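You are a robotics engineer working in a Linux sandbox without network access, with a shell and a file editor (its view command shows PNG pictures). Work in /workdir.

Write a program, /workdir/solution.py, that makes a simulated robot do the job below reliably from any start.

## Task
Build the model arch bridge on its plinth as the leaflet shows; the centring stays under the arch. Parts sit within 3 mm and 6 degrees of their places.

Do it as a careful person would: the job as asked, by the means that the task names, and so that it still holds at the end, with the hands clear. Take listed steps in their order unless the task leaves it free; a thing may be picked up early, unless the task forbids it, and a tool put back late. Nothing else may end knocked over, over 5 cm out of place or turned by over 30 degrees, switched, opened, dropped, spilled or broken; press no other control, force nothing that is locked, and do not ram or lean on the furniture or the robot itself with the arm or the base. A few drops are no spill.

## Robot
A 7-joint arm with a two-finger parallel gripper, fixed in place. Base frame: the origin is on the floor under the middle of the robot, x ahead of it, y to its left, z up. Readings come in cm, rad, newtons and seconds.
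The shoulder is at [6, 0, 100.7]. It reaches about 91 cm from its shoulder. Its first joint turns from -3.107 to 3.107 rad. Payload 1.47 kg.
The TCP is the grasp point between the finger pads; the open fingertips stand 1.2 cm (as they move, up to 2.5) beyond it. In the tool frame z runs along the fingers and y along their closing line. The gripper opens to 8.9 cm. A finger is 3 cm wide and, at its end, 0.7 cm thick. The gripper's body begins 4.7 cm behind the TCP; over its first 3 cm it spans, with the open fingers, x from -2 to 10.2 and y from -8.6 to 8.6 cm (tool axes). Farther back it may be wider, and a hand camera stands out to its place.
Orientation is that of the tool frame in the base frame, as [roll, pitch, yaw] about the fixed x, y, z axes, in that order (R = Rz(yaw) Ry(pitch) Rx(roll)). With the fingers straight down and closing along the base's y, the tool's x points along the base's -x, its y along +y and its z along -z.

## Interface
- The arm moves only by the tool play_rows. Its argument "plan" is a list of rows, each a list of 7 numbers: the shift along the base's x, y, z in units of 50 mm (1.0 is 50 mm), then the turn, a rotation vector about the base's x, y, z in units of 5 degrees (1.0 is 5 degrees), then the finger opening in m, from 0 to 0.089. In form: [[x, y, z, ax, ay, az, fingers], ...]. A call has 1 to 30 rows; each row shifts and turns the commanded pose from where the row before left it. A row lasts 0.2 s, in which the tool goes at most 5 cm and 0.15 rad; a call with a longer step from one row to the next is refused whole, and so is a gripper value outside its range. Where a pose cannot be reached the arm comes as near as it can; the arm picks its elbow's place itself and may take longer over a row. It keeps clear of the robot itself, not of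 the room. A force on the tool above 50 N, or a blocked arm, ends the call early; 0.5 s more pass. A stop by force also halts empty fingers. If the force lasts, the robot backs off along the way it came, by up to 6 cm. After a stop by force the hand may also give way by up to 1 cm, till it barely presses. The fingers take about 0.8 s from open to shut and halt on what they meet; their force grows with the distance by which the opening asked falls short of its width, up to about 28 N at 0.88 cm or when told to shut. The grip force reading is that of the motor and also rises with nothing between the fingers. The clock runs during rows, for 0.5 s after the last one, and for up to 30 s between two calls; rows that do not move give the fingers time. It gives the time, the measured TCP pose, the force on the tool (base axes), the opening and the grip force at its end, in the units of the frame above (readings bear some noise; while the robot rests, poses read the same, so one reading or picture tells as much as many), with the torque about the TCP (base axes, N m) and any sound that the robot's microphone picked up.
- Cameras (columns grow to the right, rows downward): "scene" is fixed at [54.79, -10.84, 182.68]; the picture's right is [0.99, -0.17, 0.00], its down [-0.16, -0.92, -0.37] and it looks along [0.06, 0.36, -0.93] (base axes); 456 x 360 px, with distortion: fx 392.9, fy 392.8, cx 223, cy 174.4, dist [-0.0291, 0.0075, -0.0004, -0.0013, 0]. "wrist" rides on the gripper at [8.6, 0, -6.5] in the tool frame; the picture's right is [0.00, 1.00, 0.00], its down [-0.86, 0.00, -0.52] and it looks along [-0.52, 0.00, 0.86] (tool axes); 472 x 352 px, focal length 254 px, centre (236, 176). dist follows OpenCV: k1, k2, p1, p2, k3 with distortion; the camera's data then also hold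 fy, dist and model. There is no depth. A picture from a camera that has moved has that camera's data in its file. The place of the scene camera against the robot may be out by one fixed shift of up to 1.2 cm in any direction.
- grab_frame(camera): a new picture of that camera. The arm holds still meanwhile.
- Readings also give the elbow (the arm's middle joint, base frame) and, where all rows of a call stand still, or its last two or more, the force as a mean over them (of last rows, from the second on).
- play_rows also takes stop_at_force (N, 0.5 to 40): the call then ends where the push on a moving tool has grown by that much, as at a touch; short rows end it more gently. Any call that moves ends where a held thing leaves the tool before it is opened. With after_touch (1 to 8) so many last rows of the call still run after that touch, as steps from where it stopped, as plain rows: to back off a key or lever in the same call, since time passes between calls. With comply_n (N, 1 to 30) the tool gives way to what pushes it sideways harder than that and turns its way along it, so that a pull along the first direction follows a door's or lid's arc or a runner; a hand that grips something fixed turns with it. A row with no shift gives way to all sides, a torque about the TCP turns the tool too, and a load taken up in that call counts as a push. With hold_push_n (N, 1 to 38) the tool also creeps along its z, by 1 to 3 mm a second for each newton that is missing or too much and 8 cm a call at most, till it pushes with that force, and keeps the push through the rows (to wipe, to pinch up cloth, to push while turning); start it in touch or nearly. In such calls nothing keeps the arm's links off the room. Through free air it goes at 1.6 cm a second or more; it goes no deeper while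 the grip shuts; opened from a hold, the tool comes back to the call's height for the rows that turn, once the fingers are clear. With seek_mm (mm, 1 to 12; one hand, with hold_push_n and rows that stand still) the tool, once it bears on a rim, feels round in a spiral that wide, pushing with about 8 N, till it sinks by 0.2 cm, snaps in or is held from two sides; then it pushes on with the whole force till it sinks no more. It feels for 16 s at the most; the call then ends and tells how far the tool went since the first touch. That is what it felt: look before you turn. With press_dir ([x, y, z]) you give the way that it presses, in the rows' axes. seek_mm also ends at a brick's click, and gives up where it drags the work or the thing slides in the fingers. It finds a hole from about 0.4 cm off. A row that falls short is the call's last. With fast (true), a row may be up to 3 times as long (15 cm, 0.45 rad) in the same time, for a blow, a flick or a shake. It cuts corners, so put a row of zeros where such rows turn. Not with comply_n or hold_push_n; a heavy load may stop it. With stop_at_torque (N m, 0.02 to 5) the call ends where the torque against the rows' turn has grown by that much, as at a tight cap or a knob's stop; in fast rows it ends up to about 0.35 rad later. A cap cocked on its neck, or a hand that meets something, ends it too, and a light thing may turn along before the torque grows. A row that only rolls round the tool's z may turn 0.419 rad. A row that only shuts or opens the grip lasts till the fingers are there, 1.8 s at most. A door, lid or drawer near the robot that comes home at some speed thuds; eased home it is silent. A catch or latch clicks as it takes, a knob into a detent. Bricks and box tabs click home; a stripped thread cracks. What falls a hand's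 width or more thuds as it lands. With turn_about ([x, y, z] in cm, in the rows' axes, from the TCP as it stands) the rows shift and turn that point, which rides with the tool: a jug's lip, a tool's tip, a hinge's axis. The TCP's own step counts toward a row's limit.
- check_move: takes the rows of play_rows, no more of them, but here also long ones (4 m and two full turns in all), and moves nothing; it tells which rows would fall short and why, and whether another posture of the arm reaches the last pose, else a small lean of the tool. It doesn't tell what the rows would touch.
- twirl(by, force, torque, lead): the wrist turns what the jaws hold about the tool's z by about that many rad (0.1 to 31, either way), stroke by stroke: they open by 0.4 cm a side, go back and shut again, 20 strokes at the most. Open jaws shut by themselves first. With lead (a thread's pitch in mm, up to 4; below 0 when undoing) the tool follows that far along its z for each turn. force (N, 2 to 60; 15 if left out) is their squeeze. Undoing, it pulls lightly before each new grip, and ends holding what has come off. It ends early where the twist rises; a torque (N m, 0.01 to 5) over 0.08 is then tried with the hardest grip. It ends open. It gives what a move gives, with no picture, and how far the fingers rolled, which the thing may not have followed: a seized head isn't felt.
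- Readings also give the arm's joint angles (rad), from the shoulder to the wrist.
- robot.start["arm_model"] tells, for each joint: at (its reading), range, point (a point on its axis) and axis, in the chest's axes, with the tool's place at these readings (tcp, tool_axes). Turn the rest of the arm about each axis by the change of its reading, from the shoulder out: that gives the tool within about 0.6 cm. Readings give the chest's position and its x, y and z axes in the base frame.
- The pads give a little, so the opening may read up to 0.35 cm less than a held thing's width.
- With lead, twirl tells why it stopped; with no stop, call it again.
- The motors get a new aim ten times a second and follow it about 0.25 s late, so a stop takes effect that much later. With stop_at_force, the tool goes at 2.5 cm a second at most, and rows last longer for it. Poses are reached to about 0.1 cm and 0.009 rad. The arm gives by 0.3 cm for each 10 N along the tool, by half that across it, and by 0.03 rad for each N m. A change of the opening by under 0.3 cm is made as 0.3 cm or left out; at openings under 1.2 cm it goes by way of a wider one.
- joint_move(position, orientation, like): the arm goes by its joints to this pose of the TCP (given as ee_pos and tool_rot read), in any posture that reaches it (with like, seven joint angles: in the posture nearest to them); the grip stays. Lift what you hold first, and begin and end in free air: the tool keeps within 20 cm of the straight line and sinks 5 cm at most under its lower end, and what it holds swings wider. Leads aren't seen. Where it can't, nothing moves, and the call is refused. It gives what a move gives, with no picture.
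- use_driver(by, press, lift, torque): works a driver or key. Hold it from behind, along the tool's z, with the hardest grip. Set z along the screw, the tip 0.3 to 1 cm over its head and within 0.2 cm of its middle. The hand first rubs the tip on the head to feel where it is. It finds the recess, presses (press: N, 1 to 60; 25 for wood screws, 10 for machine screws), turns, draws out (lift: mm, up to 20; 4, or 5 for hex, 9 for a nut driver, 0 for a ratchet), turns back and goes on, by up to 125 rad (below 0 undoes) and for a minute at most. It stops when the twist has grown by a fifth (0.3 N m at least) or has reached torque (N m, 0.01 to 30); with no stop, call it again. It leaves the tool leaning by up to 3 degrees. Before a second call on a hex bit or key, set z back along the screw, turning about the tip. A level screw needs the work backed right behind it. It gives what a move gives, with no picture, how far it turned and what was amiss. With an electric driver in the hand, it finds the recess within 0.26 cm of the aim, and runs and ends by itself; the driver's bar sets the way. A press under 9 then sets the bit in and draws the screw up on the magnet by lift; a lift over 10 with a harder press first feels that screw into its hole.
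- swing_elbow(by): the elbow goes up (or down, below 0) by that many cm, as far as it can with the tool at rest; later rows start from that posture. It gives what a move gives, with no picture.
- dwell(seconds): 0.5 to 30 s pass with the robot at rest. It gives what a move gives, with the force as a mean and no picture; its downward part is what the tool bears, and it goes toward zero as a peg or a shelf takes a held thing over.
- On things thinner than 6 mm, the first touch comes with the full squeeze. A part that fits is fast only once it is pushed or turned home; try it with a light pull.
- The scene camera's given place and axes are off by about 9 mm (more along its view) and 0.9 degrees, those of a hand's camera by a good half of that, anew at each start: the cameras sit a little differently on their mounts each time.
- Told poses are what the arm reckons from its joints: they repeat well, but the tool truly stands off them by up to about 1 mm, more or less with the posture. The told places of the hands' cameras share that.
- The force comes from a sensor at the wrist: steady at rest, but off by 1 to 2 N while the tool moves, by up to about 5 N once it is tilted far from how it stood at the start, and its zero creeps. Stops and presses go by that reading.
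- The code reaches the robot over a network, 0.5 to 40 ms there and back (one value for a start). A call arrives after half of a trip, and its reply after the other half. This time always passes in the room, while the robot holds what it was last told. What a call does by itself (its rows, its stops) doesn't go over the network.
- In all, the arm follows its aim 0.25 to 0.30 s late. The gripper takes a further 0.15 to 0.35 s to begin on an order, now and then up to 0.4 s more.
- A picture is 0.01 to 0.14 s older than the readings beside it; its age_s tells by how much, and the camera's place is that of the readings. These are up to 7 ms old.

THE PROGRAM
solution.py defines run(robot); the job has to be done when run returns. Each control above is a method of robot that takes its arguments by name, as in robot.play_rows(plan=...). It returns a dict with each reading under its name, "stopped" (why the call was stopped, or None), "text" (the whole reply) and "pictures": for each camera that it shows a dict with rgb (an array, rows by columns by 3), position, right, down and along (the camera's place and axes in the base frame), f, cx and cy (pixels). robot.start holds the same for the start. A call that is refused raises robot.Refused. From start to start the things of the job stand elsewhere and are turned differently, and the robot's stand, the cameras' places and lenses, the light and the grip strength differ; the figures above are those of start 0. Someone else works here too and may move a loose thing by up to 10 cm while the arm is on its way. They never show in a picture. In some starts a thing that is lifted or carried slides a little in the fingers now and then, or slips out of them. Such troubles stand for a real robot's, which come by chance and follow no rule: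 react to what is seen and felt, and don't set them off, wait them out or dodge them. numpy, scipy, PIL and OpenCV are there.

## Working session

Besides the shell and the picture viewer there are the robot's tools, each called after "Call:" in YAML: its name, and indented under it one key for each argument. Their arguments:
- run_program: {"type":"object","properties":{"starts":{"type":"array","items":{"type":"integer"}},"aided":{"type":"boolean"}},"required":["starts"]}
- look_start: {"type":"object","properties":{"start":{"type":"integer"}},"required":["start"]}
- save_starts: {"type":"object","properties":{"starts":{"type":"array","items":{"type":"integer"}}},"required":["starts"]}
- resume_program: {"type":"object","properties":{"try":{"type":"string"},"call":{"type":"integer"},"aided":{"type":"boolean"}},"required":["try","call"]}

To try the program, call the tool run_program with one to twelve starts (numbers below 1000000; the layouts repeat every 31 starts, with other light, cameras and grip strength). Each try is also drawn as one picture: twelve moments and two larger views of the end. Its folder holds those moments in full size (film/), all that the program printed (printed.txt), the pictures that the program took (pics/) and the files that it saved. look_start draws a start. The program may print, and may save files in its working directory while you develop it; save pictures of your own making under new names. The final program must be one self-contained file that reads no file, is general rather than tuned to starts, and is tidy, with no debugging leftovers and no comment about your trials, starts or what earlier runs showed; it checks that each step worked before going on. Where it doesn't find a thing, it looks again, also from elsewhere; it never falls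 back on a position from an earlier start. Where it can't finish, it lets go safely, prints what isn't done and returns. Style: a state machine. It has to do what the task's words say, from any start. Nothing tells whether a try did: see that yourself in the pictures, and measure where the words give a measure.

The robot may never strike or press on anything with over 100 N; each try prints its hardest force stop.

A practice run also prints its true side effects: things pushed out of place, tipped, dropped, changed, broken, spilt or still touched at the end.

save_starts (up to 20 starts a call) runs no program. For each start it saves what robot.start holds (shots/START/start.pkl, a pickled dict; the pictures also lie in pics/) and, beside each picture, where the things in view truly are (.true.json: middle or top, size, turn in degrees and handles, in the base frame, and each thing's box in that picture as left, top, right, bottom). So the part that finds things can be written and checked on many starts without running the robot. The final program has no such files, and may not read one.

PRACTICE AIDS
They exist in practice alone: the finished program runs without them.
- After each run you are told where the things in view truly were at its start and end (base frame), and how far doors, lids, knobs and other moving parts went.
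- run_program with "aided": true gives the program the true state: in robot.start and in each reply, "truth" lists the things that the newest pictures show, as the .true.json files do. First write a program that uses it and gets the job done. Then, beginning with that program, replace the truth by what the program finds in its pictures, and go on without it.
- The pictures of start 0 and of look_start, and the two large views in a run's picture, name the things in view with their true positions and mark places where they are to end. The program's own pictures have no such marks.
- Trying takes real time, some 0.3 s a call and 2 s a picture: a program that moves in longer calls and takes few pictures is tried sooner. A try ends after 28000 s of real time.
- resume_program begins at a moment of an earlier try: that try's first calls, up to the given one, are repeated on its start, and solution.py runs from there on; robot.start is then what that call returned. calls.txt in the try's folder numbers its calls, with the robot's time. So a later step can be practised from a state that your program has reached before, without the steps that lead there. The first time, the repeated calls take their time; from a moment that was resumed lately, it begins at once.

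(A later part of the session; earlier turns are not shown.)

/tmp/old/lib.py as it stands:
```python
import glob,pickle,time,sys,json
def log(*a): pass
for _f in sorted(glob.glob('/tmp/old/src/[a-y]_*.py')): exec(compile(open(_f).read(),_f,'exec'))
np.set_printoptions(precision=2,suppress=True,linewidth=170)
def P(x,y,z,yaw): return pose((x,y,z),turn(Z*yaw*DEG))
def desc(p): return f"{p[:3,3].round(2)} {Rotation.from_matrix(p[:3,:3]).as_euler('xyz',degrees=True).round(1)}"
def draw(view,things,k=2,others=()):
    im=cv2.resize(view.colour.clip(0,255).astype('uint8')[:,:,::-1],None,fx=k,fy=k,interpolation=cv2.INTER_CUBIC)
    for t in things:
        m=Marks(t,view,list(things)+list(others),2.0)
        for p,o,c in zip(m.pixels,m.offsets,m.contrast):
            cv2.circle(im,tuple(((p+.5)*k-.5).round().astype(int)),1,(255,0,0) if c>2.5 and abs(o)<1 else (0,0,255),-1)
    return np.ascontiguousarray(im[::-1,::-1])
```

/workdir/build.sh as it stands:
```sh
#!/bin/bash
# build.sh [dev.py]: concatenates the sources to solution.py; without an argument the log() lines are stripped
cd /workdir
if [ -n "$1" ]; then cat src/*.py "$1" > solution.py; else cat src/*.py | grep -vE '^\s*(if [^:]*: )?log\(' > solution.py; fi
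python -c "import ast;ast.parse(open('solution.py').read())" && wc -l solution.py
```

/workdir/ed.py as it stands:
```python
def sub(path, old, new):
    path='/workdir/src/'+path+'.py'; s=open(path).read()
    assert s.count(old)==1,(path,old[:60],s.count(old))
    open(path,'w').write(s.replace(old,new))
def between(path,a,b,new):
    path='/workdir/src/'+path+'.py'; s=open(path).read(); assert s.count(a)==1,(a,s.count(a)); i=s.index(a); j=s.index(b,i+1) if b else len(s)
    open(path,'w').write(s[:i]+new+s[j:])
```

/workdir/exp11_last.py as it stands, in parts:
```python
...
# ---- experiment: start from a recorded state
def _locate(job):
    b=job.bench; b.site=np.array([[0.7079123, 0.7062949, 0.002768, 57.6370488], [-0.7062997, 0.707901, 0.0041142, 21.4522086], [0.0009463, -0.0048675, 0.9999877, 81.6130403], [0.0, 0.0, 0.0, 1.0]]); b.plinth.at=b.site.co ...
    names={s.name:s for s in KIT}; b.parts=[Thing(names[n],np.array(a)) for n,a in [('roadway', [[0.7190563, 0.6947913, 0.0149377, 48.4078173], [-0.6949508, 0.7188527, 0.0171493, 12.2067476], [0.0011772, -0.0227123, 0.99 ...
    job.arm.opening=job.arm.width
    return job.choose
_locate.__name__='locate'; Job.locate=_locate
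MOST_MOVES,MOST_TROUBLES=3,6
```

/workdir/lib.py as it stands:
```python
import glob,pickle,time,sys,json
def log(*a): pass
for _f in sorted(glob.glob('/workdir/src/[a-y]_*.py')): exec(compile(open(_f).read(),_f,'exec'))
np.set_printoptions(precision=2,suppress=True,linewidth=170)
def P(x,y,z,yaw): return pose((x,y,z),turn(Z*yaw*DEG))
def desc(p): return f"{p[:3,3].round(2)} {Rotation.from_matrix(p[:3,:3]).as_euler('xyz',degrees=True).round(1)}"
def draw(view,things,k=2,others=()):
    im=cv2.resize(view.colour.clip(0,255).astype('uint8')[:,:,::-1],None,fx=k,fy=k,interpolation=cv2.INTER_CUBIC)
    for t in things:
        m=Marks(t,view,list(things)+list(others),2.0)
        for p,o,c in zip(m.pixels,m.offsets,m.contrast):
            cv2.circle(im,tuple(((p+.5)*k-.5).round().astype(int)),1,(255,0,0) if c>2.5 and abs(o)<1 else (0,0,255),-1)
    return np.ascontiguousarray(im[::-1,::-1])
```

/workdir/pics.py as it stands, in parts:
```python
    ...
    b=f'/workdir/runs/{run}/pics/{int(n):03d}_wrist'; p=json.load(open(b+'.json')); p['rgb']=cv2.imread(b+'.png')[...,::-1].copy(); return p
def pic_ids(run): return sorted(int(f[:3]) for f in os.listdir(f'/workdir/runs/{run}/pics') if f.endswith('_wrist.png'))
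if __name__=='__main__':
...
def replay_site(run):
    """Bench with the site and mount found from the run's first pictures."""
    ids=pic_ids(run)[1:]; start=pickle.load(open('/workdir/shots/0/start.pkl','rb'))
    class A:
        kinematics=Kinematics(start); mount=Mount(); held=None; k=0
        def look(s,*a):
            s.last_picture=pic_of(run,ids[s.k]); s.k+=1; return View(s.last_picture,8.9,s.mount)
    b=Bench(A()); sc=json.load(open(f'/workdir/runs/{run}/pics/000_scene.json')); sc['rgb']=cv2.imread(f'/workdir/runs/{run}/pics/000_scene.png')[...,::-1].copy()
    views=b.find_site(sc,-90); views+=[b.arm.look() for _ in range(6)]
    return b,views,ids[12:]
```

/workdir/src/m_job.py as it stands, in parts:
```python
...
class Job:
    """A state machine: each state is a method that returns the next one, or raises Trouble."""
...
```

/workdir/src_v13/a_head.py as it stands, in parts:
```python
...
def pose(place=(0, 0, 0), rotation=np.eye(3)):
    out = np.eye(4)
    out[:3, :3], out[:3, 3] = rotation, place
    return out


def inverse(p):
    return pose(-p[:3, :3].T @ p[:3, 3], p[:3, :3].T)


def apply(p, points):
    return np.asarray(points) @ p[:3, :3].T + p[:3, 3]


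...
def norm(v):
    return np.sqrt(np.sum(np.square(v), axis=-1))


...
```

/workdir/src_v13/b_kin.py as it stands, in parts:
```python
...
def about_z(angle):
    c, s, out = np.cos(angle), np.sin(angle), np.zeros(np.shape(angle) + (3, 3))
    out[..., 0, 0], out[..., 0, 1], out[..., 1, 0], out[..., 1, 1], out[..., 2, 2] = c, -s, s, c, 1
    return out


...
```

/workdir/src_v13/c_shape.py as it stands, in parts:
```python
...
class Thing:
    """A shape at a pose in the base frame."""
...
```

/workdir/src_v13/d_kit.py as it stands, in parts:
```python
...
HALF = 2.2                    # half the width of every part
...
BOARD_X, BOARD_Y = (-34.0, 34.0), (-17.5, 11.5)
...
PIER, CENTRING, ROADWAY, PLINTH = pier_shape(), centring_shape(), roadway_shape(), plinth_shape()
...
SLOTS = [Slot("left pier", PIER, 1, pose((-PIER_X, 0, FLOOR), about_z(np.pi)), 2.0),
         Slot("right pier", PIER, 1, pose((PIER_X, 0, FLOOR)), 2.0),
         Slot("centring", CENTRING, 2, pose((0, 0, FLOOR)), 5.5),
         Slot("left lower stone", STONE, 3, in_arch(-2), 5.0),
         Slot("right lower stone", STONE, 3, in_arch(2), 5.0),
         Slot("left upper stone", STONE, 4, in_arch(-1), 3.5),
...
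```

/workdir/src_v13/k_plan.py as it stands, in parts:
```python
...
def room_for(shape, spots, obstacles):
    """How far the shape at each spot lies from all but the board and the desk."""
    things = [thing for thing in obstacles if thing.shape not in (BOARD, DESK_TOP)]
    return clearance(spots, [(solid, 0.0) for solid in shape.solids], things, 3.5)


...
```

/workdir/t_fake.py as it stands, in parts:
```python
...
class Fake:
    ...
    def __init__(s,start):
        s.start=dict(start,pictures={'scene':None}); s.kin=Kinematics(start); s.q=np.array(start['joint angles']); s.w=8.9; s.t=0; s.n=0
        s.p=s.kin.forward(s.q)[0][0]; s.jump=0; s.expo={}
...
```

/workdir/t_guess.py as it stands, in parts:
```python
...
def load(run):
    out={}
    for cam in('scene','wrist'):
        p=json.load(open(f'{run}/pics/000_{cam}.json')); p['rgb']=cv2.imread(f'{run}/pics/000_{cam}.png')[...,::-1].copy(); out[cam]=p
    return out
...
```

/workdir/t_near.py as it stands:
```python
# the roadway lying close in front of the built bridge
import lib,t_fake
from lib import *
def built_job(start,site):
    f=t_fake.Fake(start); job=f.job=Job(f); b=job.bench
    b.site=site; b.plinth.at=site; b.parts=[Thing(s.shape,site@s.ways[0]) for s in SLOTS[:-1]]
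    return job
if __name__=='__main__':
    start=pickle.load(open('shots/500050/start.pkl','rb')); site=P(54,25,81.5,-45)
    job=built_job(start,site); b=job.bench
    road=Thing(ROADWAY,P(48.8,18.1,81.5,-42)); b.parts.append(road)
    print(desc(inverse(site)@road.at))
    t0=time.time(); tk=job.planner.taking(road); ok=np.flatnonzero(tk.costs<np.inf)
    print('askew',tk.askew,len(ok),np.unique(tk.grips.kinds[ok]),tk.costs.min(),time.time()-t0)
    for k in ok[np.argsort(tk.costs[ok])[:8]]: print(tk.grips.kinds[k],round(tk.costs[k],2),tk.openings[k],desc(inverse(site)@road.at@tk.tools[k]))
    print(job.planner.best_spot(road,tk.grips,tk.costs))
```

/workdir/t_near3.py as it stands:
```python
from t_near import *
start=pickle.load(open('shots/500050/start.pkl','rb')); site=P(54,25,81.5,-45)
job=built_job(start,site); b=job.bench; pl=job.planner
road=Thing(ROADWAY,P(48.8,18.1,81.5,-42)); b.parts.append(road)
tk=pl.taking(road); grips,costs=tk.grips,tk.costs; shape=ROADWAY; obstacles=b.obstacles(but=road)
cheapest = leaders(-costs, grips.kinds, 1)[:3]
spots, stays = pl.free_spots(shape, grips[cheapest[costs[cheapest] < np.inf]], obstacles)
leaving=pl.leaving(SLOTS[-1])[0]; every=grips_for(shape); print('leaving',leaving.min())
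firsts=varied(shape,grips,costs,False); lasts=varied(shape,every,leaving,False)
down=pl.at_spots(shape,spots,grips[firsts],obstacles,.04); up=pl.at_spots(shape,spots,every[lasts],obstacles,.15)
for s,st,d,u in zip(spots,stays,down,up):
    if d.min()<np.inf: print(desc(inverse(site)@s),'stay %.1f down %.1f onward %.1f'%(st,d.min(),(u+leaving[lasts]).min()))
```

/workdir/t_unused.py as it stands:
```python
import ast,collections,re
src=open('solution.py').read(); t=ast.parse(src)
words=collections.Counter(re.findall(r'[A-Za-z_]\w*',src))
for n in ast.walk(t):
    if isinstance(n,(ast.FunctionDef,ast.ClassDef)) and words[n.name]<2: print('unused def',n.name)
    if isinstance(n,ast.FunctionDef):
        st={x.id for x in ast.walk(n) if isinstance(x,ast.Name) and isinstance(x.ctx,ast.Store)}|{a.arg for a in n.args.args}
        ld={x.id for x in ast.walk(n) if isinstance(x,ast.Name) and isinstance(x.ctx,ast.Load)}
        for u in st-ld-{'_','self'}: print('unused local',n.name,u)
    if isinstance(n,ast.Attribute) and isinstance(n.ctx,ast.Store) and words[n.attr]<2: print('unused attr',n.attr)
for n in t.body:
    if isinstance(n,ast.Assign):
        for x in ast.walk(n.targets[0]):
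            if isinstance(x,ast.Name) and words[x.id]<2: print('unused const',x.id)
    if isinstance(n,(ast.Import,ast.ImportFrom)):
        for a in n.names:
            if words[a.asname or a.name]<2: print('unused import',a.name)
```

```bash
cd /workdir; python - <<'E'
from ed import sub
sub('k_plan','''    def jutting_spots(self, shape, obstacles):''','''    def front_spots(self, shape, obstacles):
        """Poses in which the shape lies along the board's front, where the bridge isn't in the hand's way, and costs."""
        spots = self.bench.site @ np.array([pose((x, BOARD_Y[0] + 2 * HALF + 0.5, 0), about_z(yaw))
                                            for x in range(-16, 17, 8) for yaw in (0, np.pi)])
        room = room_for(shape, spots, obstacles)
        return spots[room > 1], 0.3 * (3.5 - room[room > 1])

    def jutting_spots(self, shape, obstacles):''')
sub('k_plan','''        if shape in (CENTRING, ROADWAY):
            special = self.leaning_spots if shape is CENTRING else self.jutting_spots
''','''        for special in {CENTRING: [self.leaning_spots], ROADWAY: [self.front_spots, self.jutting_spots]}.get(shape, ()):
''')
E
sed -i 's/views=b.find_site(sc,-90)/views=b.find_site([sc],-90)/' pics.py
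sed -i "s/pictures={'scene':None}/pictures={}/" t_fake.py
python t_near.py | tail -5; cat t_flip.py; cat > mk_res2.py <<'E'
# mk_res2.py <run> : resume stub for a final-build run with the bridge built up to the keystone and the roadway loose
from pics import *
b,views,ids=replay_site(sys.argv[1])
print(f'''

def _locate(job):
    b=job.bench; b.site=np.array({b.site.round(7).tolist()}); b.plinth.at=b.site.copy(); job.arm.mount.correction=np.array({b.arm.mount.correction.round(7).tolist()}); job.arm.mount.cast={b.arm.mount.cast}
    b.parts=[Thing(s.shape,b.site@s.ways[0]) for s in SLOTS[:-1]]
    job.arm.opening=job.arm.width; job.focus=apply(b.site,(0,-8,2))
    return job.inspect
_locate.__name__='locate'; Job.locate=_locate
MOST_MOVES,MOST_TROUBLES=5,6
''')
E
python mk_res2.py 036_start500050 > exp13.py; cat dev.py exp13.py > exp13b.py; ./build.sh exp13b.py; cut -c1-200 exp13.py
```

```text
518 5.94 2.3000000000000003 [ -4.69 -10.82   3.66] [ 180.    0. -177.]
(array([[-0.71, -0.45, -0.54, 56.64],
       [ 0.71, -0.45, -0.54, 10.67],
       [ 0.  , -0.77,  0.64, 83.19],
       [ 0.  ,  0.  ,  0.  ,  1.  ]]), np.int64(15245))
# t_flip.py <layouts...>: the fake with the bridge built and the roadway upside down in front of it
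import lib,t_fake
from lib import *
for L in [int(a) for a in sys.argv[1:] if a[0]!='-']:
    d0=pickle.load(open(f'lay/{L}.pkl','rb')); site=d0['site']
    built=[(s.shape.name,site@s.ways[0]) for s in SLOTS[:-1]]
    print('layout',L,flush=True); Job.check=lambda self:None; lib.MOST_MOVES=6; lib.MOST_TROUBLES=4
    t_fake.trial(dict(d0,parts=built+[('roadway',site@pose((0,-10,1.9),turn(np.pi*X)))]))
2243 solution.pyTraceback (most recent call last):
  File "/workdir/mk_res2.py", line 3, in <module>
    b,views,ids=replay_site(sys.argv[1])
                ~~~~~~~~~~~^^^^^^^^^^^^^
  File "/workdir/pics.py", line 20, in replay_site
    views=b.find_site([sc],-90); views+=[b.arm.look() for _ in range(6)]
                                         ~~~~~~~~~~^^
  File "/workdir/pics.py", line 18, in look
    s.last_picture=pic_of(run,ids[s.k]); s.k+=1; return View(s.last_picture,8.9,s.mount)
                   ~~~~~~^^^^^^^^^^^^^^
  File "/workdir/pics.py", line 5, in pic_of
    b=f'/workdir/runs/{run}/pics/{int(n):03d}_wrist'; p=json.load(open(b+'.json')); p['rgb']=cv2.imread(b+'.png')[...,::-1].copy(); return p
                                                                  ~~~~^^^^^^^^^^^
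FileNotFoundError: [Errno 2] No such file or directory: '/workdir/runs/036_start500050/pics/101_wrist.json'
```

Call:
resume_program:
  try: "036_start500050"
  call: 724
  aided: true

```text
start 500050: the program ran to its end; ended at 1453 s after 404 calls; force stops 0; side effects: none; picture: runs/039_start500050/film.png
truly, at the start (base frame, cm): bridge pier middle [40.9, 52.2, 86.8], turned 164.0 degrees; bridge pier middle [80.3, 12.9, 86.8], turned -145.0 degrees; arch centring middle [34.3, 40.0, 84.7], turned -42.0 degrees; arch stone middle [24.7, 36.8, 82.9], turned -51.0 degrees; arch stone middle [27.9, 29.9, 82.9], turned 156.0 degrees; arch stone middle [75.5, 6.4, 82.9], turned -105.0 degrees; arch stone middle [63.4, -6.7, 82.9], turned -97.0 degrees; keystone middle [65.5, 5.3, 83.1], turned -22.0 degrees; roadway middle [44.9, 15.9, 82.4], turned -44.0 degrees; model board middle [52.0, 23.0, 80.7], turned -45.0 degrees; bridge plinth middle [54.1, 25.1, 82.3], turned -45.0 degrees
truly, at the end (base frame, cm): bridge pier middle [47.0, 32.2, 88.0], turned 135.0 degrees; bridge pier middle [61.1, 17.9, 88.0], turned -45.0 degrees; arch centring middle [54.0, 25.1, 85.9], turned -45.0 degrees; arch stone middle [58.6, 20.5, 87.5], turned -45.0 degrees; arch stone middle [51.5, 27.6, 89.6], turned 135.0 degrees; arch stone middle [49.4, 29.7, 87.6], turned -45.0 degrees; arch stone middle [56.5, 22.5, 89.6], turned -45.0 degrees; keystone middle [53.9, 25.1, 90.6], turned -45.0 degrees; roadway middle [48.8, 18.1, 82.4], turned -42.0 degrees; bridge plinth middle [54.0, 25.0, 82.3], turned -45.0 degrees; model board middle [52.0, 23.0, 80.7], turned -45.0 degrees; bridge leaflet middle [69.6, 40.6, 93.3], turned -45.0 degrees
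locate: the hand camera doesn't show the plinth
locate: the hand camera doesn't show the plinth
locate: the hand camera doesn't show the plinth
locate: the hand camera doesn't show the plinth
locate: the hand camera doesn't show the plinth
locate: the hand camera doesn't show the plinth
locate: the hand camera doesn't show the plinth
locate: the hand camera doesn't show the plinth
locate: the hand camera doesn't show the plinth
locate: the hand camera doesn't show the plinth
locate: the hand camera doesn't show the plinth
locate: the hand camera doesn't show the plinth
locate: the hand camera doesn't show the plinth
locate: the hand camera doesn't show the plinth
locate: the hand camera doesn't show the plinth
locate: the hand camera doesn't show the plinth
locate: the hand camera doesn't show the plinth
locate: the hand camera doesn't show the plinth
locate: the hand camera doesn't show the plinth
locate: the hand camera doesn't show the plinth
locate: the hand camera doesn't show the plinth
Not done: left pier, right pier, centring, left lower stone, right lower stone, left upper stone, right upper stone, keystone, roadway
```

```bash
cd /workdir; ls runs | tail -18 | tr '\n' ' '; echo; sed -i "s/sorted(int(f\[:3\]) for f/sorted(int(f.split('_')[0]) for f/" pics.py; (python mk_res2.py 036_start500050 > exp13.py &) ; sed -i 's/^leaving=/spots,stays=pl.front_spots(shape,obstacles)\nleaving=/' t_near3.py; python t_near3.py; sed -n '/def best_spot/,/return (spots/p' src/k_plan.py | head -14; wait; sleep 20; cut -c1-160 exp13.py
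```

```text
035_start600075 035_start600078 035_start600080 035_start600083 035_start600086 036_start500043 036_start500044 036_start500045 036_start500046 036_start500047 036_start500048 036_start500049 036_start500050 036_start500051 036_start500052 036_start500053 036_start500054 039_start500050 
leaving 1.0665702200552976
[-16.  -12.6   0. ] [0. 0. 0.] stay 0.0 down 5.6 onward inf
[-16.  -12.6   0. ] [  0.   0. 180.] stay 0.0 down 5.6 onward inf
[ -8.  -12.6   0. ] [0. 0. 0.] stay 0.0 down 5.6 onward inf
[ -8.  -12.6   0. ] [  0.   0. 180.] stay 0.0 down 5.6 onward inf
[ -0.  -12.6   0. ] [0. 0. 0.] stay 0.0 down 5.6 onward inf
[ -0.  -12.6   0. ] [  0.   0. 180.] stay 0.0 down 5.6 onward inf
[  8.  -12.6   0. ] [0. 0. 0.] stay 0.0 down 5.6 onward inf
[  8.  -12.6   0. ] [  0.   0. 180.] stay 0.0 down 5.6 onward inf
[ 16.  -12.6   0. ] [0. 0. 0.] stay 0.0 down 5.6 onward inf
[ 16.  -12.6   0. ] [  0.   0. 180.] stay 0.0 down 5.6 onward inf
    def best_spot(self, part, grips, costs):
        """The free spot from which the part can best go on to its slot, and which of the grips takes it there."""
        shape, obstacles = part.shape, self.bench.obstacles(but=part)
        if costs.min() == np.inf:
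            return None, None
        cheapest = leaders(-costs, grips.kinds, 1)[:3]
        spots, stays = self.free_spots(shape, grips[cheapest[costs[cheapest] < np.inf]], obstacles)
        for special in {CENTRING: [self.leaning_spots], ROADWAY: [self.front_spots, self.jutting_spots]}.get(shape, ()):
            spots, stays = map(np.concatenate, zip((spots, stays), special(shape, obstacles)))
        if not len(spots):
            return None, None
        slots = [slot for slot in SLOTS if slot.shape is shape]
        slots = [slot for slot in slots if not self.bench.part_in(slot)] or slots
        leaving = np.min([self.leaving(slot)[0] for slot in slots if slot.step == slots[0].step], axis=0)


def _locate(job):
    b=job.bench; b.site=np.array([[0.7060224, 0.7081824, 0.0031729, 54.0652775], [-0.7081873, 0.7060242, 0.0006924, 25.1096313], [-0.0017498, -0.0027358, 0.9999
    b.parts=[Thing(s.shape,b.site@s.ways[0]) for s in SLOTS[:-1]]
    job.arm.opening=job.arm.width; job.focus=apply(b.site,(0,-8,2))
    return job.inspect
_locate.__name__='locate'; Job.locate=_locate
MOST_MOVES,MOST_TROUBLES=5,6
```

```bash
cd /workdir; python - <<'E'
from ed import sub
sub('k_plan','''        for wide in (False, True):
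''','''        for wide in (True,) if shape is ROADWAY else (False, True):
''')
E
sed -i 's/^    print(job.planner.best_spot.*/    import lib; lib.log=print; t0=time.time(); s,k=job.planner.best_spot(road,tk.grips,tk.costs); print(desc(inverse(site)@s),tk.grips.kinds[k],time.time()-t0)/' t_near.py; python t_near.py | tail -3
```

```text
518 5.94 2.3000000000000003 [ -4.69 -10.82   3.66] [ 180.    0. -177.]
best spot 14.39623320247045 3.04924886783671 116 1350
[ -0.  -12.6   0. ] [  0.   0. 180.] 554 15.237099647521973
```

```bash
cd /workdir; python - <<'E'
from ed import sub
sub('k_plan','''        for used in self.visited + [part.at]:
''','''        extra += 0.7 * norm(spots[:, :3, 0] - part.at[:3, 0]) * (shape is ROADWAY)
        for used in self.visited + [part.at]:
''')
E
python t_near.py | tail -1; cat dev.py exp13.py > exp13b.py; ./build.sh exp13b.py; awk 'length>120' src/*.py
(timeout 500 python t_flip.py 2 > flip.txt 2>&1 &)
```

```text
[ -0.  -12.6   0. ] [0. 0. 0.] 518 14.953699111938477
2254 solution.py
        """Poses in which the shape lies along the board's front, where the bridge isn't in the hand's way, and costs."""
```

Call:
resume_program:
  try: "036_start500050"
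  call: 724
  aided: true

```text
start 500050: the program ran to its end; ended at 1417 s after 352 calls; force stops 0; side effects: none; picture: runs/040_start500050/film.png
truly, at the start (base frame, cm): bridge pier middle [40.9, 52.2, 86.8], turned 164.0 degrees; bridge pier middle [80.3, 12.9, 86.8], turned -145.0 degrees; arch centring middle [34.3, 40.0, 84.7], turned -42.0 degrees; arch stone middle [24.7, 36.8, 82.9], turned -51.0 degrees; arch stone middle [27.9, 29.9, 82.9], turned 156.0 degrees; arch stone middle [75.5, 6.4, 82.9], turned -105.0 degrees; arch stone middle [63.4, -6.7, 82.9], turned -97.0 degrees; keystone middle [65.5, 5.3, 83.1], turned -22.0 degrees; roadway middle [44.9, 15.9, 82.4], turned -44.0 degrees; model board middle [52.0, 23.0, 80.7], turned -45.0 degrees; bridge plinth middle [54.1, 25.1, 82.3], turned -45.0 degrees
truly, at the end (base frame, cm): bridge pier middle [47.0, 32.2, 88.0], turned 135.0 degrees; bridge pier middle [61.1, 17.9, 88.0], turned -45.0 degrees; arch centring middle [54.0, 25.1, 85.9], turned -45.0 degrees; arch stone middle [58.6, 20.5, 87.5], turned -45.0 degrees; arch stone middle [51.5, 27.6, 89.6], turned 135.0 degrees; arch stone middle [49.4, 29.7, 87.6], turned -45.0 degrees; arch stone middle [56.5, 22.5, 89.6], turned -45.0 degrees; keystone middle [53.9, 25.1, 90.6], turned -45.0 degrees; roadway middle [54.0, 25.2, 93.4], turned -45.0 degrees; model board middle [52.0, 23.0, 80.7], turned -45.0 degrees; bridge plinth middle [54.0, 25.0, 82.3], turned -45.0 degrees; bridge leaflet middle [69.6, 40.6, 93.3], turned -45.0 degrees
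approach: a part is no longer where it was
take: the roadway isn't seen in the fingers
The bridge stands.
```

```bash
cd /workdir; grep -v "refit\|route\|steady\|^picture\|plinth \[" runs/040_start500050/log.txt | cut -c1-230 | head -70; cat flip.txt | cut -c1-600
```

```text
STATE locate 955.500 [real 1199 cpu 1 call 0]
STATE inspect 955.500 [real 1199 cpu 1 call 0]
rivals roadway 326 [0.88, 0.88, 0.74]
rivals roadway 25 [0.88, 0.75, 0.67]
found roadway mid[ 1.21 -8.73  0.95] rpy[0.9 0.  2.8] err[-0.06 -0.01  0.16]
misses left pier[-0.8  0.   0.2]0.3 right pier[ 0.2  0.4 -0. ]0.2 centring[0. 0. 0.]0.0 left lower stone[ 0. -0.  0.]0.0 right lower stone[0. 0. 0.]0.0 left upper stone[-0.1  0.2  0.3]0.1 right upper stone[-0.   0.2 -0.1]0.2 keyst
STATE choose 1006.600 [real 1263 cpu 11 call 51]
table ['roadway'] [[13.65]]
best spot 14.442 3.045 116 1350
MOVE roadway mid[ 1.21 -8.73  0.95] rpy[0.9 0.  2.8] err[-0.06 -0.01  0.16] -> roadway mid[ -0.   -12.6    0.95] rpy[0. 0. 0.] err[-3.65 -1.89  0.17] kind 518 open 2.3 | z[-0.    0.02 -1.  ] x[-1. -0.  0.] tcp[ -2.9 -10.9   3.6] |
STATE approach 1006.600 [real 1293 cpu 41 call 51]
TROUBLE a part is no longer where it was
STATE recover 1040.900 [real 1338 cpu 41 call 56]
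STATE inspect 1043.400 [real 1341 cpu 41 call 58]
rivals arch stone 187 [0.78]
rivals arch stone 1 [0.78]
found arch stone mid[-3.56 -0.05  8.21] rpy[  0.9 -23.1  -1.2] err[ 0.04 -0.    0.2 ]
rivals arch stone 175 []
misses left pier[-1.  -0.   0.4]0.2 right pier[0.1 0.5 0.1]0.1 centring[-0.1  0.3  0.1]0.3 right lower stone[-0.1  0.4 -0.1]0.3 left upper stone[-0.6  0.3  0.6]1.3 right upper stone[-0.2  0.3 -0.1]0.1 keystone[-0.7  0.1 -0.3]0.3
STATE survey 1093.000 [real 1430 cpu 48 call 108]
rivals arch stone 1314 [1.0]
rivals arch stone 1 [1.0]
found arch stone mid[-6.43 -0.01  6.  ] rpy[  0.3 -49.   -1.3] err[ 0.13 -0.04 -0.  ]
STATE choose 1217.100 [real 1640 cpu 58 call 223]
table ['roadway'] [[13.65]]
best spot 14.457 3.045 116 1350
MOVE roadway mid[ 1.2  -8.75  0.96] rpy[ 1.2 -0.1  2.8] err[-0.08 -0.02  0.16] -> roadway mid[ -0.   -12.6    0.95] rpy[0. 0. 0.] err[-3.65 -1.89  0.17] kind 554 open 2.3 | z[ 0.    0.02 -1.  ] x[1. 0. 0.] tcp[  5.5 -10.5   3.6] |
STATE approach 1217.100 [real 1663 cpu 81 call 223]
  part roadway mid[ 1.24 -8.72  1.01] rpy[-0.3 -0.1  2.8] err[-0.03 -0.02  0.22] 0.963
  part roadway mid[ 1.25 -8.73  1.01] rpy[-0.6 -0.2  2.8] err[-0.03 -0.04  0.22] 0.891
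STATE take 1269.400 [real 1731 cpu 81 call 241]
  width 0.480 23.600 [-0.1 -0.8  0.2]
  held [0.11, 0.11, 0.13, 0.06, 0.09, 0.1, 0.08, 0.12, 0.2, 0.07, 0.1, 0.1, 0.13, 0.1, 0.05, 0.08, 0.08, 0.09, 0.05] [ 0.155 -0.025  0.384  0.007  0.064  0.   ]
TROUBLE the roadway isn't seen in the fingers
STATE recover 1273.400 [real 1742 cpu 82 call 245]
STATE put_aside 1280.100 [real 1753 cpu 82 call 247]
  access [5.647] [2.28]
  carry 0.733 0.000 0.000
  gap 0.153
STATE release 1285.900 [real 1765 cpu 82 call 250]
STATE inspect 1290.200 [real 1769 cpu 82 call 252]
rivals roadway 256 [0.83, 0.83]
rivals roadway 25 [0.83, 0.83, 0.83]
found roadway mid[ -6.66 -16.47   0.88] rpy[ -1.2   0.  179.7] err[ 0.   -0.    0.12]
misses left pier[-1.1  0.2  0.2]0.2 right pier[ 0.4  0.8 -0.1]0.5 centring[-0.6  0.3  0.2]0.3 left lower stone[-0.1  0.5 -0.2]1.1 right lower stone[-0.1  0.6 -0.1]0.4 left upper stone[-0.9  0.1  0.3]1.0 right upper stone[-0.2  0.4
STATE choose 1327.800 [real 1830 cpu 91 call 291]
table ['roadway'] [[3.12]]
MOVE roadway mid[ -6.66 -16.47   0.88] rpy[ -1.2   0.  179.7] err[ 0.   -0.    0.12] -> roadway kind 18 open 6.2 | z[ 0.    0.02 -1.  ] x[ 1. -0.  0.] tcp[ -3.1 -16.5   2.6] | z[-0.  0. -1.] x[ 1. -0. -0.] tcp[ 3.6 -0.2 13.7]
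STATE approach 1327.800 [real 1839 cpu 101 call 291]
  part roadway mid[ -6.58 -16.47   1.01] rpy[ -0.7   0.2 179.7] err[ 0.06 -0.06  0.25] 0.854
  part roadway mid[ -6.52 -16.49   0.94] rpy[ -0.2  -0.1 179.7] err[ 0.09 -0.11  0.18] 0.824
STATE take 1367.900 [real 1889 cpu 101 call 310]
  width 4.420 24.800 [-0.9 -0.7  0.4]
  held [0.86, 0.86, 0.86, 0.46, 0.82, 0.81, 0.82, 0.82, 0.33, 0.64, 0.25, 0.43, 0.86, 0.58, 0.46, 0.46, 0.61, 0.61, 0.57] [ 0.037 -0.016  0.001 -0.    -0.003 -0.   ]
STATE line_up 1372.000 [real 1902 cpu 102 call 314]
  access [1.24] [6.22]
  carry 1.640 0.000 0.000
  held [0.86, 0.86, 0.86, 0.39, 0.82, 0.81, 0.82, 0.82, 0.54, 0.42, 0.22, 0.39, 0.86, 0.58, 0.39, 0.4, 0.44, 0.46, 0.46] [ 0.017 -0.001 -0.008  0.001 -0.    -0.   ]
  held [0.86, 0.86, 0.86, 0.44, 0.83, 0.82, 0.83, 0.82, 0.6, 0.43, 0.24, 0.42, 0.86, 0.61, 0.44, 0.45, 0.61, 0.6, 0.52] [-0.015 -0.001  0.012 -0.001  0.     0.   ]
  hover miss [-0.031 -0.082  0.122 -0.003 -0.002 -0.001] [ 0.052  0.059 -0.11   0.004  0.002  0.001]
STATE lower 1385.000 [real 1938 cpu 104 call 322]
  gap -0.034 [ 0.422 -0.144  1.2  ] [ 0.02  0.06 -0.01]
STATE release 1391.700 [real 1961 cpu 104 call 325]
STATE inspect 1396.000 [real 1969 cpu 104 call 327]
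misses left pier[-1.1  0.2  0.2]0.2 right pier[ 0.3  0.8 -0.1]0.5 centring[-0.6  0.2  0.2]0.3 left lower stone[-0.1  0.5 -0.2]1.1 right lower stone[-0.1  0.6 -0.1]0.4 left upper stone[-0.9  0.1  0.3]1.0 right upper stone[-0.2  0.4
STATE choose 1403.700 [real 1983 cpu 106 call 336]
STATE check 1403.700 [real 1983 cpu 106 call 336]
misses left pier[-0.9  0.5  0.2]0.4 right pier[ 0.3  0.2 -0.1]0.3 centring[-0.9 -0.1  0. ]0.5 left lower stone[-0.4  0.6  0.1]1.1 right lower stone[-0.5  0.5 -0.4]0.2 left upper stone[-0.9 -0.1  0.1]1.0 right upper stone[-0.2  0. 
JUDGE worst 2.1
left pier[-0.4  1.4  0. ]y135t0 right pier[0.4 0.  0. ]y-45t0 centring[-0.7  0.7  0.3]y-45t0 left lower stone[-1.1  0.7  0.7]y-45t48 right lower stone[-0.3  0.7 -0.3]y-45t48 left upper stone[-0.7  0.7 -0.5]y135t24 right upper ston
layout 2
   c1.6+0.0+0.0   lesser route ('  route', 3, 4, 0.7) 1
   c2.5+0.5+0.5   lesser route ('  route', 5, 0, 0.5) 2
   c1.6+0.0+0.0The bridge stands.
   y/z -10/7 -26/18 -12/15
   moves 3 troubles 0 time 287 legs 12 | adway[0, -10, 1]>[23, -8, 1][-0.  0. -1.] k0 t0/0 ; adway[23, -8, 1]>[23, -8, 1][-0.  0.  1.] k309 t89/89
```

```bash
cd /workdir; grep -n "^picture\|STATE\|  part" runs/040_start500050/log.txt | sed -n '/STATE approach 1217/,/STATE choose 1327/p' | cut -c1-120; sed -n '236,256p' runs/040_start500050/calls.txt >/dev/null; python - <<'E'
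from rec import *
r=pickle.load(open('/workdir/runs/040_start500050/rec.pkl','rb'))['rec']
for i,x in enumerate(r):
    t=[q for q in (x['truth'] or []) if q['name']=='roadway']
    if t and i>20: print(i,x['g'],apply(inverse(x['site']),t[0]['centre']),t[0]['yaw'],t[0]['tilt'],x['held'] and desc(x['held'][1]))
E
```

```text
122:STATE approach 1217.100 [real 1663 cpu 81 call 223]
124:picture #22 call237 cam[ 14.2 -10.4  21.2]
129:  part roadway mid[ 1.24 -8.72  1.01] rpy[-0.3 -0.1  2.8] err[-0.03 -0.02  0.22] 0.963
130:picture #23 call240 cam[14.2 -9.9 14.4]
132:  part roadway mid[ 1.25 -8.73  1.01] rpy[-0.6 -0.2  2.8] err[-0.03 -0.04  0.22] 0.891
133:STATE take 1269.400 [real 1731 cpu 81 call 241]
135:picture #24 call245 cam[14.2 -9.9 13.5]
138:STATE recover 1273.400 [real 1742 cpu 82 call 245]
139:STATE put_aside 1280.100 [real 1753 cpu 82 call 247]
144:STATE release 1285.900 [real 1765 cpu 82 call 250]
145:STATE inspect 1290.200 [real 1769 cpu 82 call 252]
147:picture #25 call257 cam[  7.8 -26.2  19.2]
149:picture #26 call261 cam[  4.1 -14.2  24.7]
159:picture #27 call266 cam[  0.  -13.   35.1]
161:picture #28 call272 cam[ -2.7 -27.1  31.7]
163:picture #29 call291 cam[-13.9 -17.7  31.7]
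173:STATE choose 1327.800 [real 1830 cpu 91 call 291]
21 2.27 [ 1.25 -8.68  0.8 ] -42.0 0 None
22 2.27 [ 1.25 -8.68  0.8 ] -42.0 0 None
23 2.27 [ 1.25 -8.68  0.8 ] -42.0 0 None
24 0.48 [ -5.12 -12.8    3.27] -42.0 3 [-4.2  -1.95  3.66] [180.   0.   0.]
25 2.27 [ -6.66 -16.47   0.76] -45.0 0 None
26 2.27 [ -6.66 -16.47   0.76] -45.0 0 None
27 2.27 [ -6.66 -16.47   0.76] -45.0 0 None
28 2.27 [ -6.66 -16.47   0.76] -45.0 0 None
29 2.27 [ -6.66 -16.47   0.76] -45.0 0 None
30 6.21 [ -6.66 -16.47   0.76] -45.0 0 None
31 6.21 [ -6.66 -16.47   0.76] -45.0 0 None
32 4.42 [ -6.67 -16.34   3.86] -45.0 0 [-3.6   0.    2.69] [180.   0. 180.]
33 4.42 [-0.19 -9.57 14.39] -45.0 1 [-3.56 -0.02  2.69] [-180.     0.1  180. ]
34 4.42 [-0.21  0.05 14.22] -45.0 1 [-3.55 -0.02  2.69] [180.    0.2 180. ]
35 6.24 [-0.13 -0.01 11.82] -45.0 0 None
36 6.24 [-0.13 -0.01 11.82] -45.0 0 None
37 6.24 [-0.13 -0.01 11.82] -45.0 0 None
38 6.24 [-0.13 -0.01 11.82] -45.0 0 None
39 6.24 [-0.13 -0.01 11.82] -45.0 0 None
```

```bash
cd /workdir; grep -l "isn't seen in the fingers" runs/0[2-4]*/printed.txt | xargs grep -h "isn't seen" | sort | uniq -c; grep -l "isn't seen in the fingers" runs/0[2-4]*/printed.txt | tr '\n' ' '; python rec.py 040_start500050 23 24 -n
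```

```text
      1 take: the pier isn't seen in the fingers
      1 take: the roadway isn't seen in the fingers
runs/020_start184/printed.txt runs/040_start500050/printed.txt 
```

View /workdir/v/rec.png

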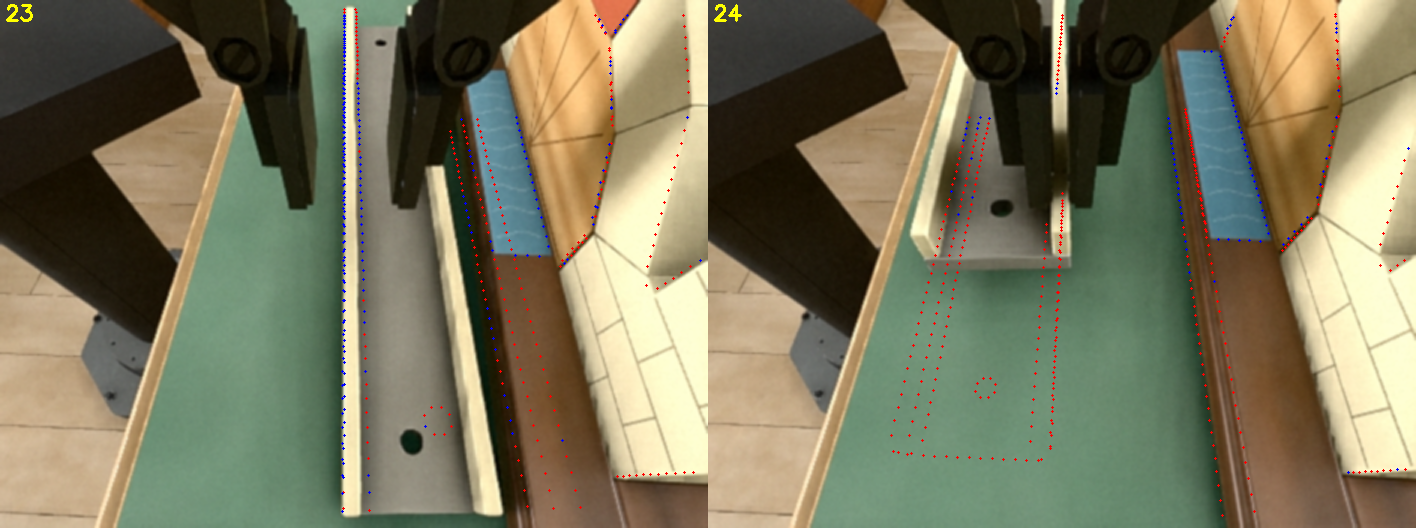

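```bash
cd /workdir; python - <<'E'
from ed import sub
sub('k_plan','''        """Poses in which the shape lies along the board's front, where the bridge isn't in the hand's way, and costs."""''','''        """Poses in which the shape lies along the board's front, well away from the bridge, and a cost for each."""''')
E
./build.sh; awk 'length>120' solution.py; python t_unused.py; grep -nE "^\s*(if [^:]*: )?log\(|truth|pickle|open\(" solution.py; rm -rf src_v14; cp -r src src_v14; cp solution.py solution_v14.py; diff solution_v13.py solution.py | grep '^>' | grep -v "^>     [a-z_, ]* = .*picture" | tail -45 | cut -c1-130
```

```text
2133 solution.py
unused def __getitem__
>     is_blue = np.clip((blue - red - 0.15) / 0.1, 0, 1) * np.clip((blue - green + 0.1) / 0.1, 0, 1)
>     is_green = np.clip((green - red - 0.03) / 0.1, 0, 1) * np.clip((green - blue) / 0.05, 0, 1) * (1 - is_blue)
>     maps = cv2.GaussianBlur(np.dstack([is_green, is_blue]), (0, 0), 1.5)
>     maps[[0, -1]] = maps[:, [0, -1]] = 0
>     chance = (is_green + 10 * is_blue + 1e-6).ravel().astype(float)
>     rows, columns = np.divmod(random.choice(len(chance), 6000, p=chance / chance.sum()), image.shape[1])
>     rays = np.c_[columns, rows, np.ones(len(rows))] @ np.linalg.inv(matrix).T
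>     drop = shoulder[2] + random.uniform(-40, 0, len(rays)) - eye[2]
>     places = eye + rays * (drop / np.minimum(rays[:, 2], -1e-3))[:, None]
>     away = np.arctan2(places[:, 1] - shoulder[1], places[:, 0] - shoulder[0])
>     guesses = np.c_[places, away - np.pi / 2 + random.uniform(-1.2, 1.2, len(rays))][norm(places - shoulder) < 110]
>         pixels = (points - eye) @ matrix.T
>         at = np.clip(pixels[..., :2] / np.maximum(pixels[..., 2:], 1), 0, np.array(maps.shape[1::-1]) - 1)
>         scores = np.sum(maps[at[..., 1].astype(int), at[..., 0].astype(int)] * template[:, 3:], axis=(1, 2))
>                              + noise[:, 4:] * np.c_[unit(parents[:, :3] - eye), np.zeros(len(parents))]])
>     return pose(best[0, :3], about_z(best[0, 3])), scores.max() / np.maximum(template[:, 3:], 0).sum()
>     def step_aside(self, angle):
>         """Rises to well above the shoulder, over all that stands on the desk, and swings round by the angle."""
>         rise = self.kinematics.shoulder[2] + 24 - self.aim[2, 3]
>         if rise > 1 and not self.slide(shifted(self.aim, rise * Z), speed=2.5, touch=5):
>             raise NoWay("the hand can't be raised")
>         self.swing(self.joints + angle * np.eye(7)[0])
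> 
>         pairs += [(Y, np.ptp(wall.corners[:, 1]), wall.middle - 0.1 * Z, MAKESHIFT + 1, 1.5, 0.6)
>                   for wall in shape.solids[1:]]
>     def find_site(self, pictures, side):
>         """Finds the plinth, roughly at first in these pictures, and how the hand camera sits; gives the views taken."""
>         self.site, score = max((guess_site(picture, shoulder) for picture in pictures), key=lambda guess: guess[1])
>         if score < 0.45:
>             raise Trouble("no camera shows the board and the plinth well")
>         plinth.at = guess_site(self.arm.last_picture, shoulder)[0]
>     def front_spots(self, shape, obstacles):
>         """Poses in which the shape lies along the board's front, well away from the bridge, and a cost for each."""
>         spots = self.bench.site @ np.array([pose((x, BOARD_Y[0] + 2 * HALF + 0.5, 0), about_z(yaw))
>                                             for x in range(-16, 17, 8) for yaw in (0, np.pi)])
>         room = room_for(shape, spots, obstacles)
>         return spots[room > 1], 0.3 * (3.5 - room[room > 1])
> 
>         for special in {CENTRING: [self.leaning_spots], ROADWAY: [self.front_spots, self.jutting_spots]}.get(shape, ()):
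>         extra += 0.7 * norm(spots[:, :3, 0] - part.at[:3, 0]) * (shape is ROADWAY)
>         for wide in (True,) if shape is ROADWAY else (False, True):
>         """Finds the plinth; where that has failed, the arm first goes elsewhere, as it may have been hiding it."""
>         if self.troubles:
>             self.arm.step_aside((0.4, 0.4, -0.8)[self.troubles % 3])
>         self.plinth_views = self.bench.find_site(pictures, -90 + (0, 40, -40)[self.troubles % 3])
```

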